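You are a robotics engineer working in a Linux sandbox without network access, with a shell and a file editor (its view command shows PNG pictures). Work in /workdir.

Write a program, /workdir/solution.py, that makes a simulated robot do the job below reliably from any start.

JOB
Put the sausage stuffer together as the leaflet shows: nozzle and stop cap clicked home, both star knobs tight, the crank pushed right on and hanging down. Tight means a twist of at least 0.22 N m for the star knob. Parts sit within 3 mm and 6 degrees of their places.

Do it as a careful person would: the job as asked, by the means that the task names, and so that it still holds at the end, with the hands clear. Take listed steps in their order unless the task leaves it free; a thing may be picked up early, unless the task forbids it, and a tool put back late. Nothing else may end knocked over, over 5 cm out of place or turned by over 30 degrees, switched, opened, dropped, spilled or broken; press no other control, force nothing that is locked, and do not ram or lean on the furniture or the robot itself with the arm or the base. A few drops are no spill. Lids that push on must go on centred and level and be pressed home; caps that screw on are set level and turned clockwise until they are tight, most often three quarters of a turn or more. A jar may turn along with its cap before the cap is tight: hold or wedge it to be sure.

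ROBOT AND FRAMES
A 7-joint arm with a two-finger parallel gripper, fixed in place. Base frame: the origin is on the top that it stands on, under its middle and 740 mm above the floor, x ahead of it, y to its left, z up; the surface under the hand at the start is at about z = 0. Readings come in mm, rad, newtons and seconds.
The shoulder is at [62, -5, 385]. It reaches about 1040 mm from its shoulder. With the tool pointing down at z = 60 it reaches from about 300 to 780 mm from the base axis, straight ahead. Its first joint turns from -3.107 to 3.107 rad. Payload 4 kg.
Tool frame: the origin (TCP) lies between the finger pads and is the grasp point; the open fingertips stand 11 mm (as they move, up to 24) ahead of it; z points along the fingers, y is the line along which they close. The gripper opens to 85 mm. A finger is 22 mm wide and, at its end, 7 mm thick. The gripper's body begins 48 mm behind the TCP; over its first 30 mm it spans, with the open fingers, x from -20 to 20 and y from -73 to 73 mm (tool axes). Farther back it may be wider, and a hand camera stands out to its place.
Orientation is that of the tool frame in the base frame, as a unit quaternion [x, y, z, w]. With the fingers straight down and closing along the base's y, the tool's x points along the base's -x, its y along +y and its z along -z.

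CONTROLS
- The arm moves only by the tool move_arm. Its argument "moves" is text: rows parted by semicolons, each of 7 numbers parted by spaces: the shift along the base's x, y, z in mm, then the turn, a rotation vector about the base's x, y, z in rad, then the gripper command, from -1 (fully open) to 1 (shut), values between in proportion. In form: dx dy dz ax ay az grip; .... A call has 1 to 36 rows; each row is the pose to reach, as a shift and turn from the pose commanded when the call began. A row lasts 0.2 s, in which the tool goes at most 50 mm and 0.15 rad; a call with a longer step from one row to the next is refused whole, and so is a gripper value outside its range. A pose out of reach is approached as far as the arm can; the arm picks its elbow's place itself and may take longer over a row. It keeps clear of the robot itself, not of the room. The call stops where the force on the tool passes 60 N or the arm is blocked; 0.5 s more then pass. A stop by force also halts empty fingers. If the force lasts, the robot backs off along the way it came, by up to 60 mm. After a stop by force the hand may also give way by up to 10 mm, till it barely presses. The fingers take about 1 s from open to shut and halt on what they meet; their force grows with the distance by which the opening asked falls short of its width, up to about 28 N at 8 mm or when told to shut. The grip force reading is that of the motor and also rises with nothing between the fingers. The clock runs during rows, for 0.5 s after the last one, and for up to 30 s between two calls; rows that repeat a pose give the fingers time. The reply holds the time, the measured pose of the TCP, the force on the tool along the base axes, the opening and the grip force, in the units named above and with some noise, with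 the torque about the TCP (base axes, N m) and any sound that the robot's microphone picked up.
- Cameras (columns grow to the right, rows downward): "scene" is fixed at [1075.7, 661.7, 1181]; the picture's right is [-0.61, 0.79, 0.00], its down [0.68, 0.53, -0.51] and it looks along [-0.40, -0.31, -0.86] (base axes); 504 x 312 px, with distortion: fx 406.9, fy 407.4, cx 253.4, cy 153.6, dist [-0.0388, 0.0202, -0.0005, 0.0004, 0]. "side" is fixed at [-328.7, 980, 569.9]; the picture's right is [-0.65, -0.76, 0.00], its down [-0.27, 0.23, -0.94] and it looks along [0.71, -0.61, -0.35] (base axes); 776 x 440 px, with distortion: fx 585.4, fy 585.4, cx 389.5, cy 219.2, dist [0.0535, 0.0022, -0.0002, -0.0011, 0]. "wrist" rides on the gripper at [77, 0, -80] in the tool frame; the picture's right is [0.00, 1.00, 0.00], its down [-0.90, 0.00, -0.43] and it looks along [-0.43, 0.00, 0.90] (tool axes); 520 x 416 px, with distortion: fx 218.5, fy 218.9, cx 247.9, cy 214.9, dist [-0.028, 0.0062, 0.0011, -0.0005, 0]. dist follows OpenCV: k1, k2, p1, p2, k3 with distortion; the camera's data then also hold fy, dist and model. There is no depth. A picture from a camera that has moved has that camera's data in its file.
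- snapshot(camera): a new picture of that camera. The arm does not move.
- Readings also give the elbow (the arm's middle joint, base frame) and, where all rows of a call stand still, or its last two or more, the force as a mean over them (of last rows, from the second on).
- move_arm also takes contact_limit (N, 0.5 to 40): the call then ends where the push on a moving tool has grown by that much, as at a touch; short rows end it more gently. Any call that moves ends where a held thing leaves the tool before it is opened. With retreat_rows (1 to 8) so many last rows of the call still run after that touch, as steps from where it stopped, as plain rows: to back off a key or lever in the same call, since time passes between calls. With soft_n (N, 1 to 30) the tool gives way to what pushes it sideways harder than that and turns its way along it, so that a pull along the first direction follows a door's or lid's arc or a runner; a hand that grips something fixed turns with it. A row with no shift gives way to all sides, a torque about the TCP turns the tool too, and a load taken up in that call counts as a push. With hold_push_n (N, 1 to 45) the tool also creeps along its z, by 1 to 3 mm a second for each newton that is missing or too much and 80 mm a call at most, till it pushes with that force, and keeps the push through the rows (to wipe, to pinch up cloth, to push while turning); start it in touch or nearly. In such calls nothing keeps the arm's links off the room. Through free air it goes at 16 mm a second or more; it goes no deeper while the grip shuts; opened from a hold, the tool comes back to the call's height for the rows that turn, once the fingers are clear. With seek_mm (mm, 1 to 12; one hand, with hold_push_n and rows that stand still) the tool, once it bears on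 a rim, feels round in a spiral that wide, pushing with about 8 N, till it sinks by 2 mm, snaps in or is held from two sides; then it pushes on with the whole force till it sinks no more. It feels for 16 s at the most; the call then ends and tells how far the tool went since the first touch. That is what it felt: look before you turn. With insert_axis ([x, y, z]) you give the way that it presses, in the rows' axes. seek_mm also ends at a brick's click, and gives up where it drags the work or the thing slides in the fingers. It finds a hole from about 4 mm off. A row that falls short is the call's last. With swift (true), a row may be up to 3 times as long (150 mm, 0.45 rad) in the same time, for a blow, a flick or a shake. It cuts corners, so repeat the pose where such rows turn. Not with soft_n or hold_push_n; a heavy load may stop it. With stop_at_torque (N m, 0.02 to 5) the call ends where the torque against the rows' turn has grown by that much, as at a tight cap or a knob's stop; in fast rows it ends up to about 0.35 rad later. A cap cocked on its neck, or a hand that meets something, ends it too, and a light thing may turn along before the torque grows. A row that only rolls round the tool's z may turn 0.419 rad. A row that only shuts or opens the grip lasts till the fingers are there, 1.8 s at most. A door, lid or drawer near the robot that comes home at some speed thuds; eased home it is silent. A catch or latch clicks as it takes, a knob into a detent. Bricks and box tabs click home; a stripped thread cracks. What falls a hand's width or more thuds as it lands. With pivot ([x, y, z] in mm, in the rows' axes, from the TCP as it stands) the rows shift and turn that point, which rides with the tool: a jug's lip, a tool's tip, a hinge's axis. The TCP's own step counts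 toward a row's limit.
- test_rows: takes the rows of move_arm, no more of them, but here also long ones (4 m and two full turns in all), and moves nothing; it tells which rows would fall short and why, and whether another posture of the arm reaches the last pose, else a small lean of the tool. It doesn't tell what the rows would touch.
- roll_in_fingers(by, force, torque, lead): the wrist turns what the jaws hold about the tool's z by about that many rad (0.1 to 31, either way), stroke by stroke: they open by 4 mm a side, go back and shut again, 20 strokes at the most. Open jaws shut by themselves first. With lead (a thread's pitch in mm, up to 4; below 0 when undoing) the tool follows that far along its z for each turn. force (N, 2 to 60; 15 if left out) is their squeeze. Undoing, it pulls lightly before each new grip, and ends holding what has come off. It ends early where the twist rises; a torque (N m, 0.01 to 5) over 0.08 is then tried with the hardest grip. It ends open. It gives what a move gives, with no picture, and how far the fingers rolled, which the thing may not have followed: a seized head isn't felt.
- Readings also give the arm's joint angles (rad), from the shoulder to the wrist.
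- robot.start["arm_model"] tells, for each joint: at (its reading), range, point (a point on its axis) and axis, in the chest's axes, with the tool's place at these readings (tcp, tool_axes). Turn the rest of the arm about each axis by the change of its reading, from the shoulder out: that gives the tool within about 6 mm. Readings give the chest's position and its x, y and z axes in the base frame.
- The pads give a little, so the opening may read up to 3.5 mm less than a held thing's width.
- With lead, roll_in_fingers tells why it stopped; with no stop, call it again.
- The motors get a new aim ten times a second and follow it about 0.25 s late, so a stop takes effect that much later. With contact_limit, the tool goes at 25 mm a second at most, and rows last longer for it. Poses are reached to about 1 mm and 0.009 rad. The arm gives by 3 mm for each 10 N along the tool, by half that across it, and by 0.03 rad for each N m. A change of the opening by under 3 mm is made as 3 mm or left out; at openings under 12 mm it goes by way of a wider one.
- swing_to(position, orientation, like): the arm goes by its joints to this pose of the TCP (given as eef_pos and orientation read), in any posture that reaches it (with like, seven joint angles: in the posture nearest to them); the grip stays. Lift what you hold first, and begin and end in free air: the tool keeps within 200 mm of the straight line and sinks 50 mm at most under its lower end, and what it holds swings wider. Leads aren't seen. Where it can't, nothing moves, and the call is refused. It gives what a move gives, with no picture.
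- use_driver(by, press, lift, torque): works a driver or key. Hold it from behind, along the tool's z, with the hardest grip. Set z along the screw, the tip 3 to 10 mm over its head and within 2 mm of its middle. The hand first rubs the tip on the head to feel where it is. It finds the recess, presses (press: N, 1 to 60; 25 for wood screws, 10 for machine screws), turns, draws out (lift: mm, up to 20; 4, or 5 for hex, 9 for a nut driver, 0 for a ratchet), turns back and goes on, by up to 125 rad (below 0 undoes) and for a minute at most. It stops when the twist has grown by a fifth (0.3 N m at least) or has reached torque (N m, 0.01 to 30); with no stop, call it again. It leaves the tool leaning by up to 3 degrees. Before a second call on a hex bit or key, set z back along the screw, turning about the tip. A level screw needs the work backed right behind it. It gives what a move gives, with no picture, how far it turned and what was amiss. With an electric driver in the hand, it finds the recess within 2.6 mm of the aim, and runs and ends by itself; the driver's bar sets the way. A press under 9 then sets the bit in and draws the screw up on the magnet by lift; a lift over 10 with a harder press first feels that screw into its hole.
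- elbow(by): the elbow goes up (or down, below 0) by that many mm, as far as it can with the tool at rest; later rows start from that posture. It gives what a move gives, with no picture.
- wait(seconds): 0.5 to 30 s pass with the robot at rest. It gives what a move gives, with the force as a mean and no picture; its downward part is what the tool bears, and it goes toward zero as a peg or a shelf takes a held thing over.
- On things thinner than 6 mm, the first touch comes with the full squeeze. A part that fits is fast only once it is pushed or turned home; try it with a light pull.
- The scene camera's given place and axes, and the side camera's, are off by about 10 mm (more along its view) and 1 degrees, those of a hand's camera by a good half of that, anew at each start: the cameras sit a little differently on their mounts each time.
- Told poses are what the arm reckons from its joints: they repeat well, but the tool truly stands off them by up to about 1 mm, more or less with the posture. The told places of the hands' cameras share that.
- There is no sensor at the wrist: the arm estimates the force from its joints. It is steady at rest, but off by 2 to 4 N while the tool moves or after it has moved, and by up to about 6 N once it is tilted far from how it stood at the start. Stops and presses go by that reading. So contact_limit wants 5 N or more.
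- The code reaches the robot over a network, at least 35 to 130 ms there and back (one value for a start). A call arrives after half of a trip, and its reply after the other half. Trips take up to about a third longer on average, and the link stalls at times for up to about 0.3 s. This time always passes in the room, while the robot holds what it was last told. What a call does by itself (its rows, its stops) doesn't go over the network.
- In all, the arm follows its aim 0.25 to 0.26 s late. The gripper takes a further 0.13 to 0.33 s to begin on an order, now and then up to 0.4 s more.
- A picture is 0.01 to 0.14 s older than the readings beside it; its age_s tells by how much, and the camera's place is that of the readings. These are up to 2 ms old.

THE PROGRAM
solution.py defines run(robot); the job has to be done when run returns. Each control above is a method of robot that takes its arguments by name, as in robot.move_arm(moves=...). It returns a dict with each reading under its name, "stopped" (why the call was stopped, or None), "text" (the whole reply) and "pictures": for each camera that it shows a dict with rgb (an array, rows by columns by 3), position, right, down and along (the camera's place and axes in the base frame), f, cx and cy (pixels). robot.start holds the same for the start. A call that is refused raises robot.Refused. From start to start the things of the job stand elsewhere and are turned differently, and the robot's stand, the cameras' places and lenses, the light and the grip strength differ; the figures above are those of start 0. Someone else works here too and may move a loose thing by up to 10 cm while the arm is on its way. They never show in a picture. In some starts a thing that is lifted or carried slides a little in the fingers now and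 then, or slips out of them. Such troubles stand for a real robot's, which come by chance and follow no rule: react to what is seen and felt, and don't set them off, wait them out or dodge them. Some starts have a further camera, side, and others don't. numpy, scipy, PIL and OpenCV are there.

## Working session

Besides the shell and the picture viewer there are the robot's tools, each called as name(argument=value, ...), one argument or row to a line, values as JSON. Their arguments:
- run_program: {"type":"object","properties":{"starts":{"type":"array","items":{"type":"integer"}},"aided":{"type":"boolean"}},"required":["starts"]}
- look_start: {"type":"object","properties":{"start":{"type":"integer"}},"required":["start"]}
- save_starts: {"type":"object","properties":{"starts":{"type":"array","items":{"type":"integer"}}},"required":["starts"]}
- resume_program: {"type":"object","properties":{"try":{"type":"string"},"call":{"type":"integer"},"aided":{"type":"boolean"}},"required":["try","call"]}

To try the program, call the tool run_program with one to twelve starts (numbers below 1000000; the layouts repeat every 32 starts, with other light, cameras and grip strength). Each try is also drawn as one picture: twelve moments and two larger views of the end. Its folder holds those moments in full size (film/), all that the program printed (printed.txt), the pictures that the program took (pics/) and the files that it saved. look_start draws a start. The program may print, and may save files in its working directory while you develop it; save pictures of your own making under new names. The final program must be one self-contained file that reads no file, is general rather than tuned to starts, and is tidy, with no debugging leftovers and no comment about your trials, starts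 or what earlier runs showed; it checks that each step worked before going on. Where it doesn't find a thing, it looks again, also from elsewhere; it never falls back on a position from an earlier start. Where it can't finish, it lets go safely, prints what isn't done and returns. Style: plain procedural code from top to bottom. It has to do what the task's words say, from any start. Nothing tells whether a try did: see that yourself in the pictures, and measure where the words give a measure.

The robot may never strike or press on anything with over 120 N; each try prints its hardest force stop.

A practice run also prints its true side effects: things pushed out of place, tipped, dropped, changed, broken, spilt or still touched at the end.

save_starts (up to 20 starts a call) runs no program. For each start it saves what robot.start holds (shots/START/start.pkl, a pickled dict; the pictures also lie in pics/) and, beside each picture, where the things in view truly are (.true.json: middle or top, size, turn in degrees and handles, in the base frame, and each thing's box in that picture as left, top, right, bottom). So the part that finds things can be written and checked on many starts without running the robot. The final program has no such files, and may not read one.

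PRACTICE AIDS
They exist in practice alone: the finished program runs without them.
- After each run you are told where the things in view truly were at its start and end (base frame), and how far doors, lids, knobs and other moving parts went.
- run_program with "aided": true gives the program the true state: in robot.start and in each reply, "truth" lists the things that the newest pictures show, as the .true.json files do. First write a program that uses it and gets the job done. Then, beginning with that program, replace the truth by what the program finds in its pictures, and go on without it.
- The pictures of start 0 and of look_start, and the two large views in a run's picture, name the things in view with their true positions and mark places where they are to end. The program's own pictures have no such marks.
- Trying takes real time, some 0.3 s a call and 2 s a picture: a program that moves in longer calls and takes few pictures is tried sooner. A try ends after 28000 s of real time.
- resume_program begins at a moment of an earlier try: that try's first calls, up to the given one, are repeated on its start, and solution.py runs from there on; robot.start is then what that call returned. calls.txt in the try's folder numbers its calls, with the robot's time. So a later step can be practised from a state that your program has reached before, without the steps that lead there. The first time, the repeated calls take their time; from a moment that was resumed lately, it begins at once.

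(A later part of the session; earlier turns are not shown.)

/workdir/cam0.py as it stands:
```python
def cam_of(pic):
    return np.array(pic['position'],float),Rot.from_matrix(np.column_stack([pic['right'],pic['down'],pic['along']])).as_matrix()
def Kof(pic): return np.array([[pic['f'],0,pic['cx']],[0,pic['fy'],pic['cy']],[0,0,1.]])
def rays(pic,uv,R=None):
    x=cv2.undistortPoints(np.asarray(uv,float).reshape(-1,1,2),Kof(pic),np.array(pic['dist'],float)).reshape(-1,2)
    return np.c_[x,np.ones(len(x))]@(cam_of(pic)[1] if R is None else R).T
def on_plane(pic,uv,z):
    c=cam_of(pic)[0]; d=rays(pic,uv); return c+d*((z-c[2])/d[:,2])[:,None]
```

```bash
cd /workdir; ls runs/005_start14/*.pkl | xargs -n1 basename | tr '\n' ' '; grep -E "refused|STOP|no ik" runs/005_start14/printed.txt; cat > show.py <<'E'
import pickle,cv2,numpy as np,glob,sys,re
# show.py out cols scale x0 y0 x1 y1 files...
out=sys.argv[1]; cols=int(sys.argv[2]); sc=float(sys.argv[3]); x0,y0,x1,y1=map(int,sys.argv[4:8])
ims=[]
for f in sys.argv[8:]:
    im=pickle.load(open(f,'rb'))[0]['rgb'][:,:,::-1] if f.endswith('pkl') else cv2.imread(f)
    im=cv2.resize(im[y0:y1,x0:x1],None,fx=sc,fy=sc,interpolation=cv2.INTER_CUBIC)
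    cv2.putText(im,f.split('/')[-1][:-4],(3,14),0,0.5,(0,255,255),1); ims.append(im)
while len(ims)%cols: ims.append(ims[0]*0)
cv2.imwrite(out,np.vstack([np.hstack(ims[i:i+cols]) for i in range(0,len(ims),cols)]))
E
python3 show.py v/a.png 3 2 120 30 380 290 runs/005_start14/base_*.pkl
```

```text
barrel_0.pkl barrel_1.pkl barrel_2.pkl barrel_3.pkl barrel_4.pkl barrel_5.pkl barrel_6.pkl base_0.pkl base_1.pkl base_2.pkl base_3.pkl base_4.pkl base_5.pkl base_6.pkl block_0.pkl block_1.pkl block_2.pkl block_3.pkl block_4.pkl block_5.pkl bridge_0.pkl bridge_1.pkl bridge_2.pkl bridge_3.pkl cap_0.pkl cap_1.pkl cap_2.pkl cap_3.pkl cap_4.pkl cap_5.pkl cap_6.pkl cap_7.pkl cap_8.pkl crank_0.pkl crank_1.pkl crank_2.pkl crank_3.pkl knob_0.pkl knob_1.pkl knob_2.pkl knob_3.pkl knob_4.pkl knob_5.pkl nozzle_0.pkl nozzle_1.pkl nozzle_2.pkl nozzle_3.pkl nozzle_4.pkl outlet_0.pkl pin_0.pkl pin_1.pkl pin_2.pkl pin_3.pkl pin_4.pkl pin_5.pkl pin_6.pkl piston_0.pkl piston_1.pkl piston_2.pkl piston_3.pkl piston_4.pkl piston_5.pkl piston_6.pkl piston_7.pkl 
```

View /workdir/v/a.png

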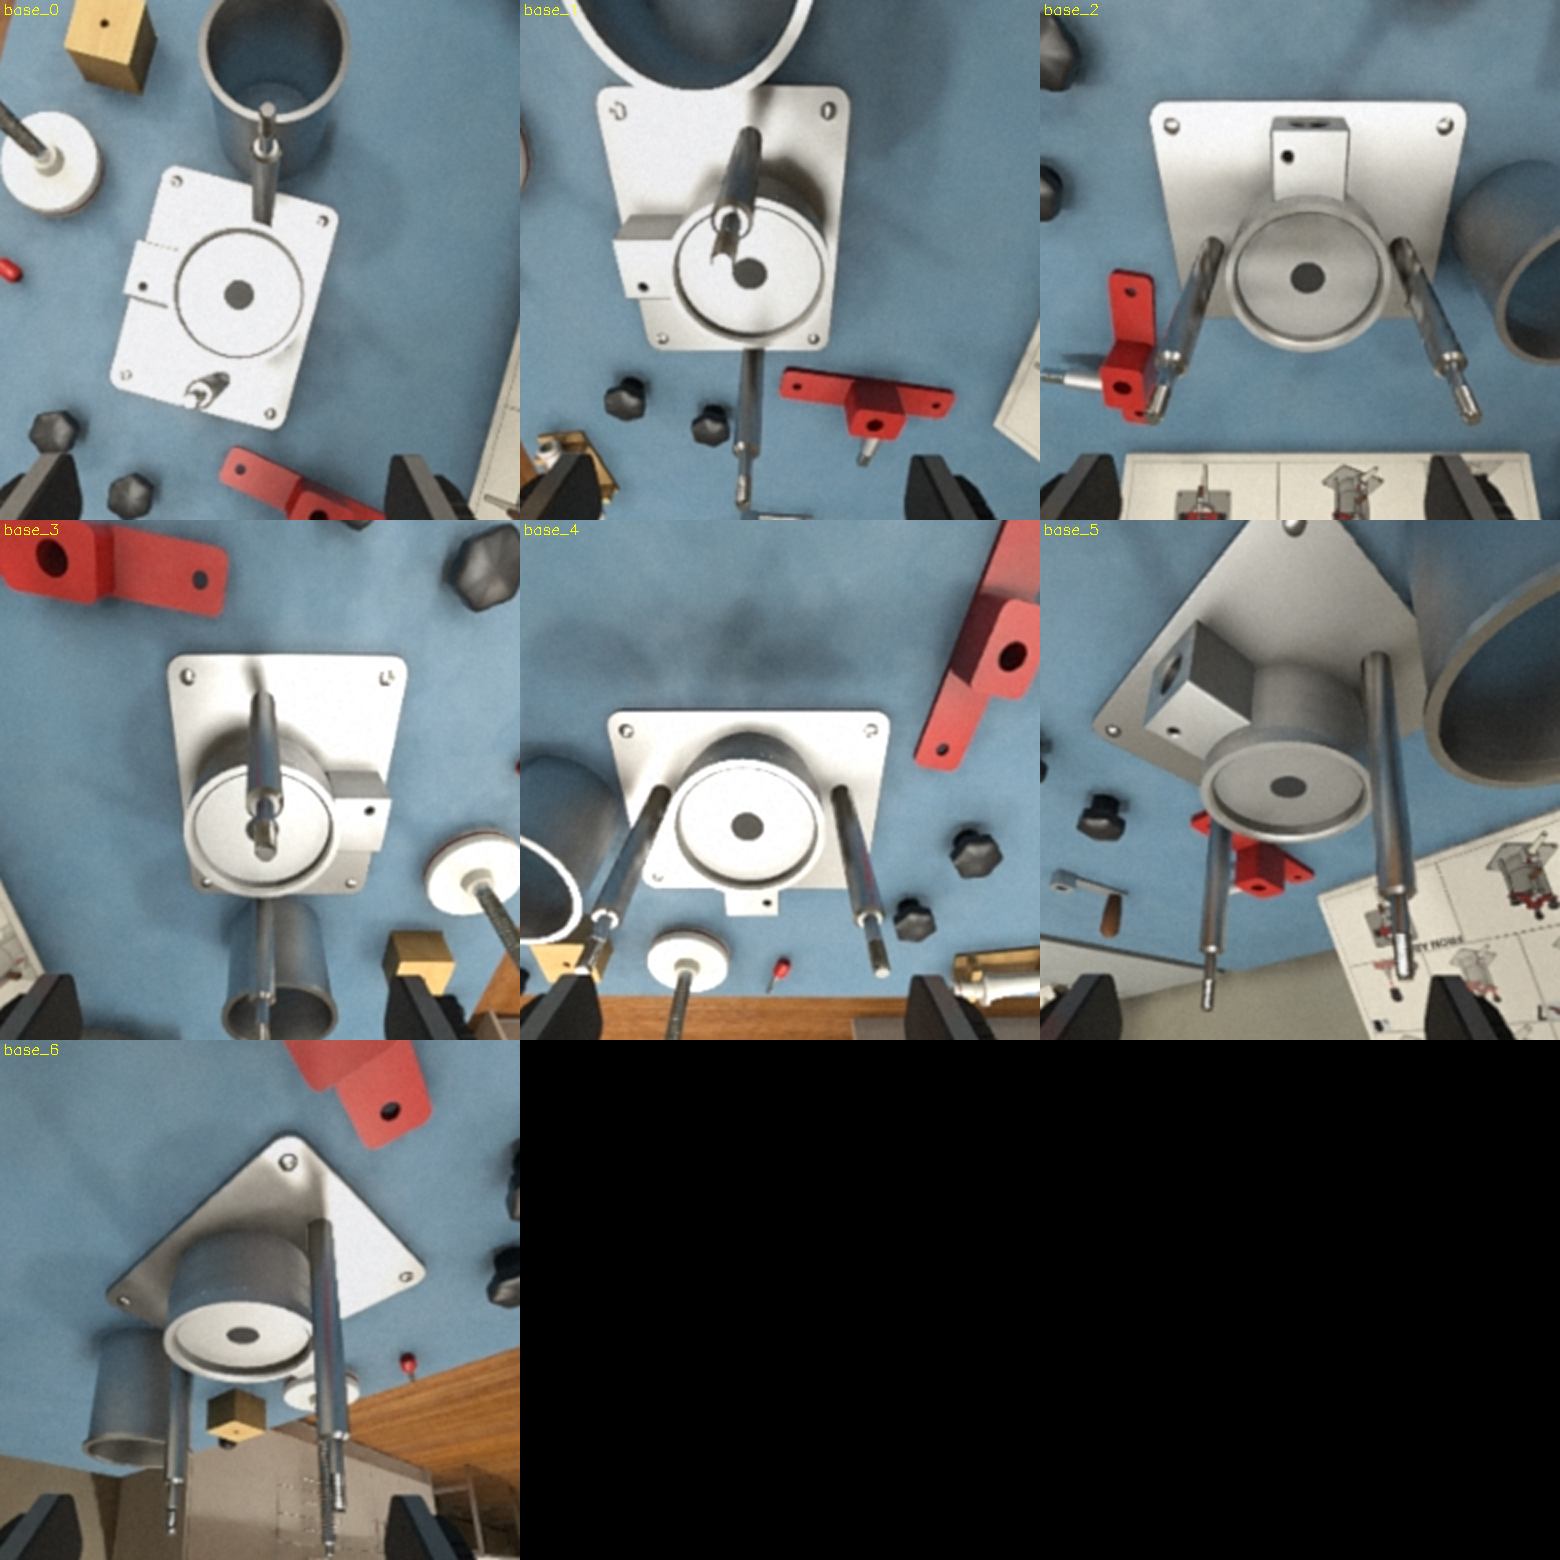

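```bash
cd /workdir; d=runs/005_start14; python3 show.py v/a.png 4 1.8 130 70 370 290 $d/bridge_[0-3].pkl $d/crank_[0-3].pkl $d/nozzle_[0-3].pkl;  python3 show.py v/b.png 6 3 200 135 296 235 $d/knob_*.pkl $d/cap_[0,1,5,6,7,8].pkl $d/pin_[0,1,2,3,5,6].pkl
```

```text
(no output)
```

View /workdir/v/a.png

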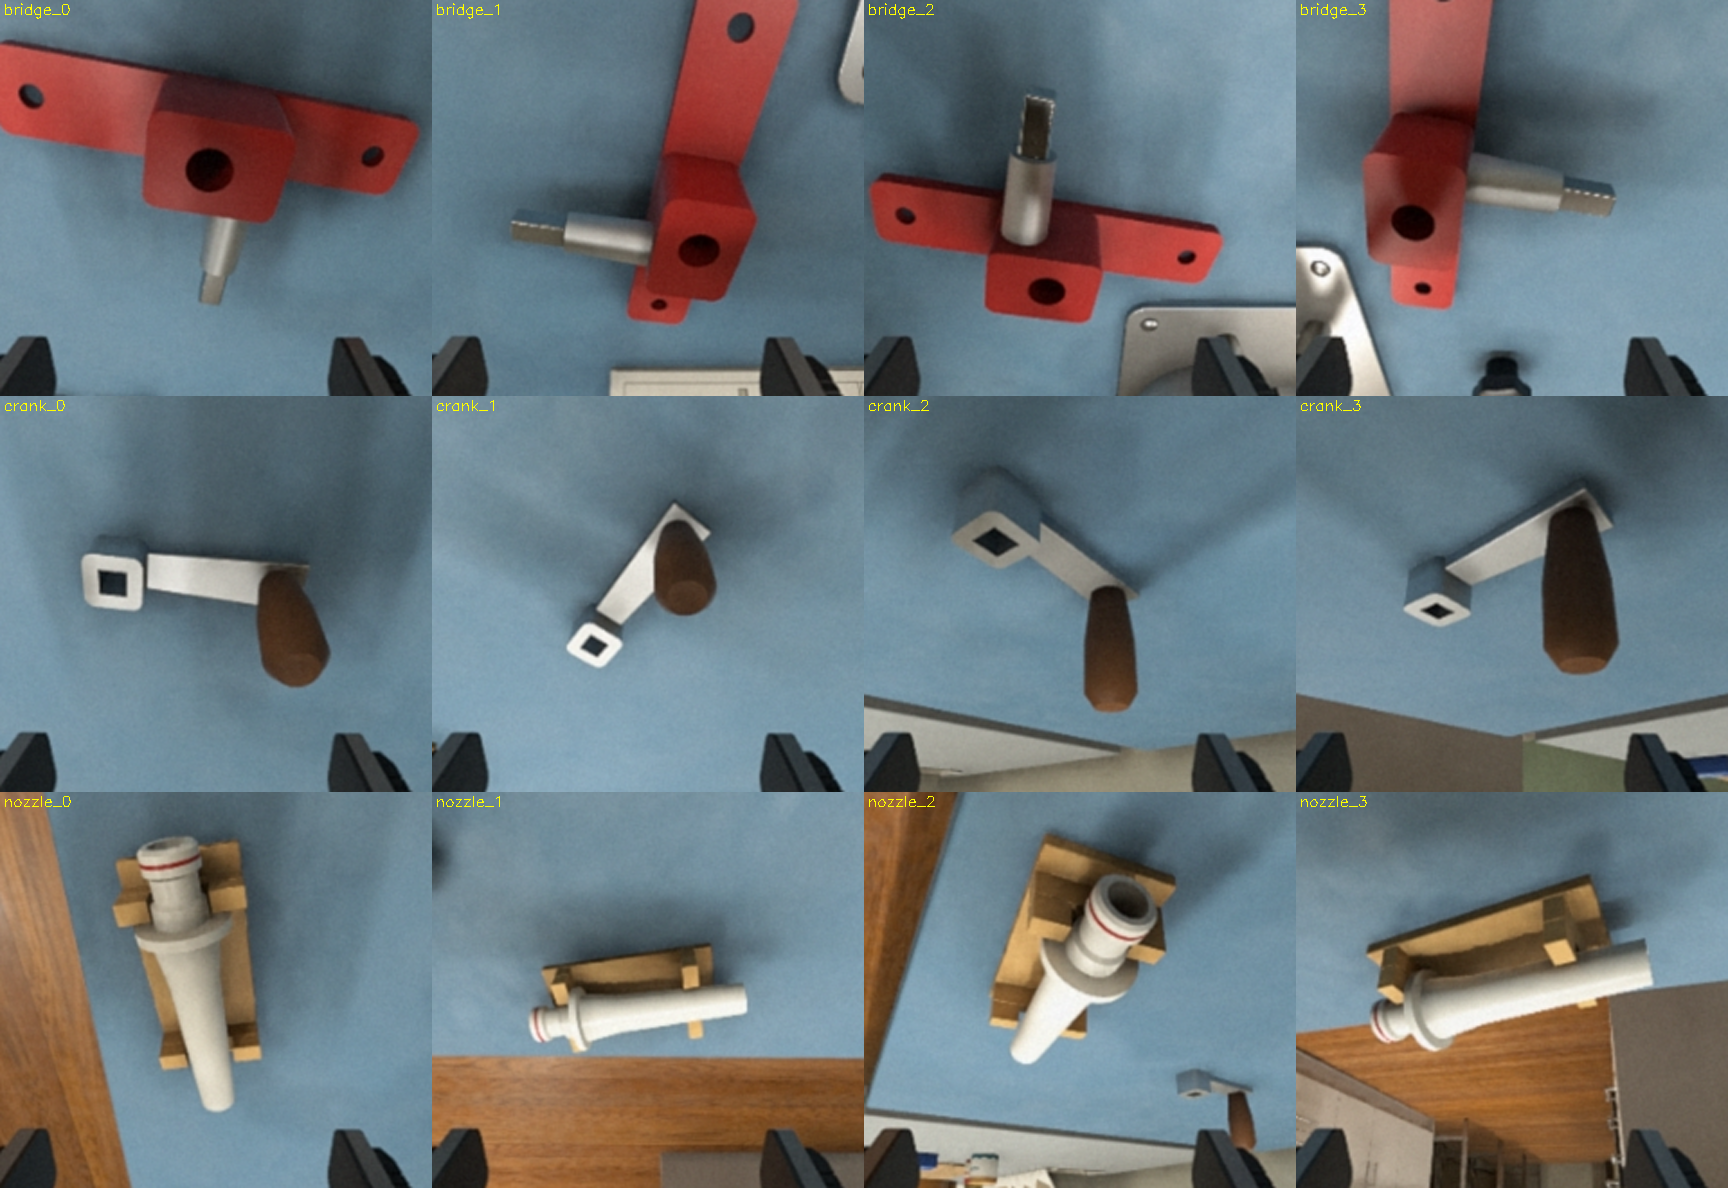

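View /workdir/v/b.png

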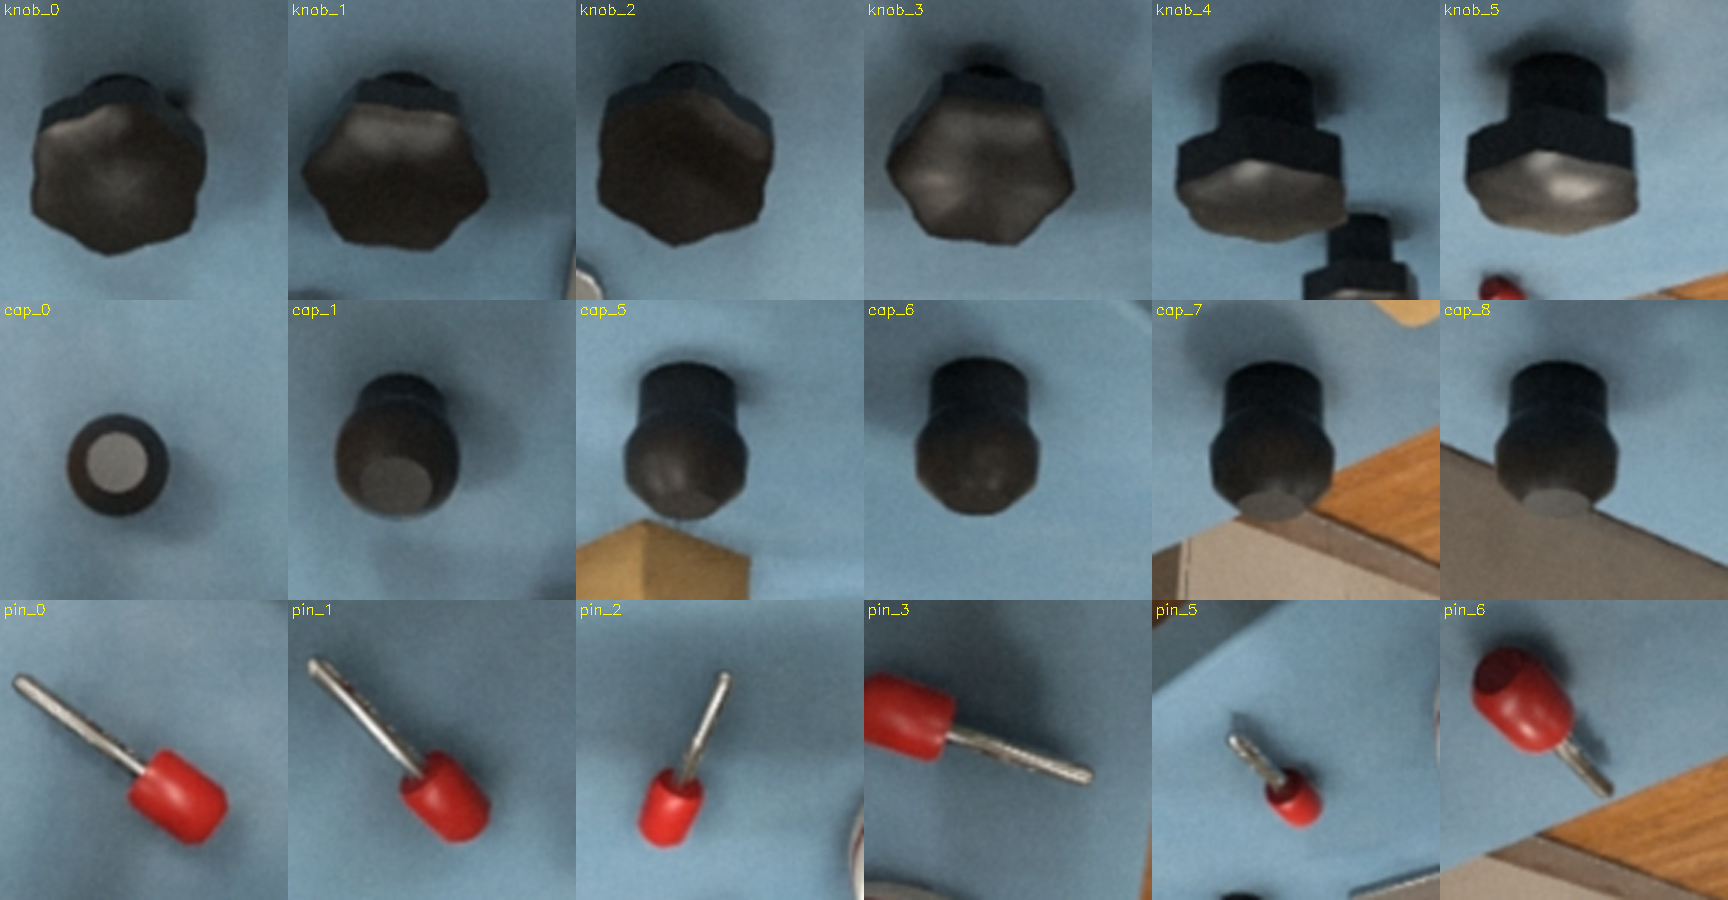

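```bash
cd /workdir; cat > tri.py <<'E'
exec(open('lib0.py').read()+open('kin0.py').read()+open('cam0.py').read())
from scipy.optimize import least_squares
import glob
D='runs/005_start14/'
P={f.split('/')[-1][:-4]:pickle.load(open(f,'rb')) for f in glob.glob(D+'*.pkl')}
tc=[(R.T@(cam_of(p)[0]-t)) for p,t,R in P.values()]; rc=Rot.from_matrix([R.T@cam_of(p)[1] for p,t,R in P.values()])
print('cam in tool',np.mean(tc,0).round(2),np.std(tc,0).round(2),rc.mean().as_matrix().round(5),(rc*rc.mean().inv()).magnitude().mean())
def b(k,x,y): return ('base_%d'%k,(120+(x%520+.5)/2-.5,30+(y%520+.5)/2-.5))
def m(n,x,y): return (n,(130+(x%432+.5)/1.8-.5,70+(y%396+.5)/1.8-.5))
O={'seat':[b(0,238,294),b(1,749,273),b(2,1306,277),b(4,747,826),b(5,1288,787),b(6,242,1335)],
'pinhole':[b(0,143,287),b(1,643,287),b(2,1287,156),b(3,370,811),b(4,767,903),b(5,1174,731)],
'tipA':[b(0,267,110),b(2,1470,415),b(5,1405,975),b(6,171,1531)],
'tipB':[b(2,1152,415),b(3,265,852),b(4,881,970),b(5,1207,1008)],
'shA':[b(2,1450,358),b(4,605,917),b(5,1400,890)],'shB':[b(2,1172,358),b(4,871,918),b(5,1212,948)],
's1':[b(0,177,181),b(1,617,111),b(2,1445,126)],'s2':[b(0,322,220),b(1,828,110),b(4,626,730),b(6,124,1300)],
's3':[b(0,270,413),b(1,813,339),b(3,187,677),b(4,870,731),b(6,288,1161)],'s4':[b(0,125,375),b(1,663,339),b(2,1171,125),b(3,387,677),b(5,1112,730),b(6,406,1277)],
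'c1':[b(2,1348,131),b(5,1171,684)][:1]+[b(1,614,241)],'c2':[b(2,1271,131),b(1,627,298),b(3,390,799),b(5,1146,724)],
'brh1':[m('bridge_0',31,95),m('bridge_1',740,27),m('bridge_2',1186,257),m('bridge_3',1422,288)],
'brh2':[m('bridge_0',372,156),m('bridge_1',659,305),m('bridge_2',905,215)],
'brc':[m('bridge_0',209,170),m('bridge_1',699,250),m('bridge_2',1046,291),m('bridge_3',1413,222)],
'brtip':[m('bridge_0',211,302),m('bridge_1',511,231),m('bridge_2',1040,98),m('bridge_3',1615,206)],
'brsh':[m('bridge_1',566,232),m('bridge_2',1034,158),m('bridge_3',1563,193)],
'hub':[m('crank_0',112,583),m('crank_1',594,646),m('crank_2',994,541),m('crank_3',1437,610)],
'handle':[m('crank_0',300,669),m('crank_1',687,595),m('crank_2',1111,704),m('crank_3',1583,665)],
}
def proj(pic,X,h):
    c,R=cam_of(pic); c=c+R@h[:3]; R=R@Rot.from_rotvec(h[3:]).as_matrix()
    return cv2.projectPoints(((X-c)@R).reshape(-1,3),np.zeros(3),np.zeros(3),Kof(pic),np.array(pic['dist']))[0].reshape(-1,2)
N=list(O)
def res(x):
    return np.concatenate([proj(P[v][0],x[6+3*i:9+3*i],x[:6])[0]-uv for i,n in enumerate(N) for v,uv in O[n]])
x0=np.r_[np.zeros(6),np.concatenate([on_plane(P[O[n][0][0]][0],[O[n][0][1]],50)[0] for n in N])]
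s=least_squares(res,x0,loss='soft_l1',f_scale=.5,x_scale='jac')
print(s.x[:6].round(4),np.median(np.abs(s.fun)),np.abs(s.fun).max())
X=s.x[6:].reshape(-1,3)
for n,x in zip(N,X): print(n,x.round(1),(x-X[0]*[1,1,0]).round(1))
np.save('he14.npy',s.x[:6])
E
python3 tri.py;  d=runs/005_start14; python3 show.py v/a.png 4 1.5 130 30 370 310 $d/piston_[2,4,5,6].pkl $d/barrel_[0,2,5].pkl $d/outlet_0.pkl
```

```text
cam in tool [ 76.99  -0.08 -79.67] [0.4  0.41 0.55] [[ 3.9000e-04 -9.0295e-01 -4.2974e-01]
 [ 1.0000e+00  2.4000e-04  4.2000e-04]
 [-2.7000e-04 -4.2974e-01  9.0295e-01]] 0.0023018095901775506
[ 6.78060e+00  2.66250e+00 -1.29515e+01  5.70000e-03 -2.00000e-04
 -1.50000e-03] 0.22915837621400215 3.000035102630079
seat [ 420.9 -220.5   50.7] [ 0.   0.  50.7]
pinhole [ 433.  -292.2   46.3] [ 12.2 -71.7  46.3]
tipA [ 353.  -220.3  174.4] [-67.9   0.2 174.4]
tipB [ 488.5 -220.6  175.4] [ 6.760e+01 -1.000e-01  1.754e+02]
shA [ 351.5 -221.3  139.2] [-69.4  -0.8 139.2]
shB [ 488.7 -222.5  138.6] [ 67.8  -2.  138.6]
s1 [ 336.3 -299.9    3.5] [-84.5 -79.4   3.5]
s2 [ 336.2 -172.2    2.6] [-84.7  48.3   2.6]
s3 [ 505.5 -172.1    3.7] [84.6 48.4  3.7]
s4 [ 505.7 -300.2    3.4] [ 84.8 -79.7   3.4]
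c1 [ 400.7 -304.7   46.3] [-20.2 -84.2  46.3]
c2 [ 441.2 -304.7   44.9] [ 20.3 -84.2  44.9]
brh1 [ 551.5 -187.6    7.1] [130.6  32.9   7.1]
brh2 [576.1 -51.2   7.5] [155.3 169.3   7.5]
brc [ 563.9 -119.4   45.2] [143.  101.1  45.2]
brtip [ 637.8 -119.5   33.5] [216.9 100.9  33.5]
brsh [ 617.1 -116.4   29.9] [196.2 104.1  29.9]
hub [ 772.1 -237.3   17.5] [351.2 -16.8  17.5]
handle [ 780.5 -168.5   59.9] [359.6  52.   59.9]
```

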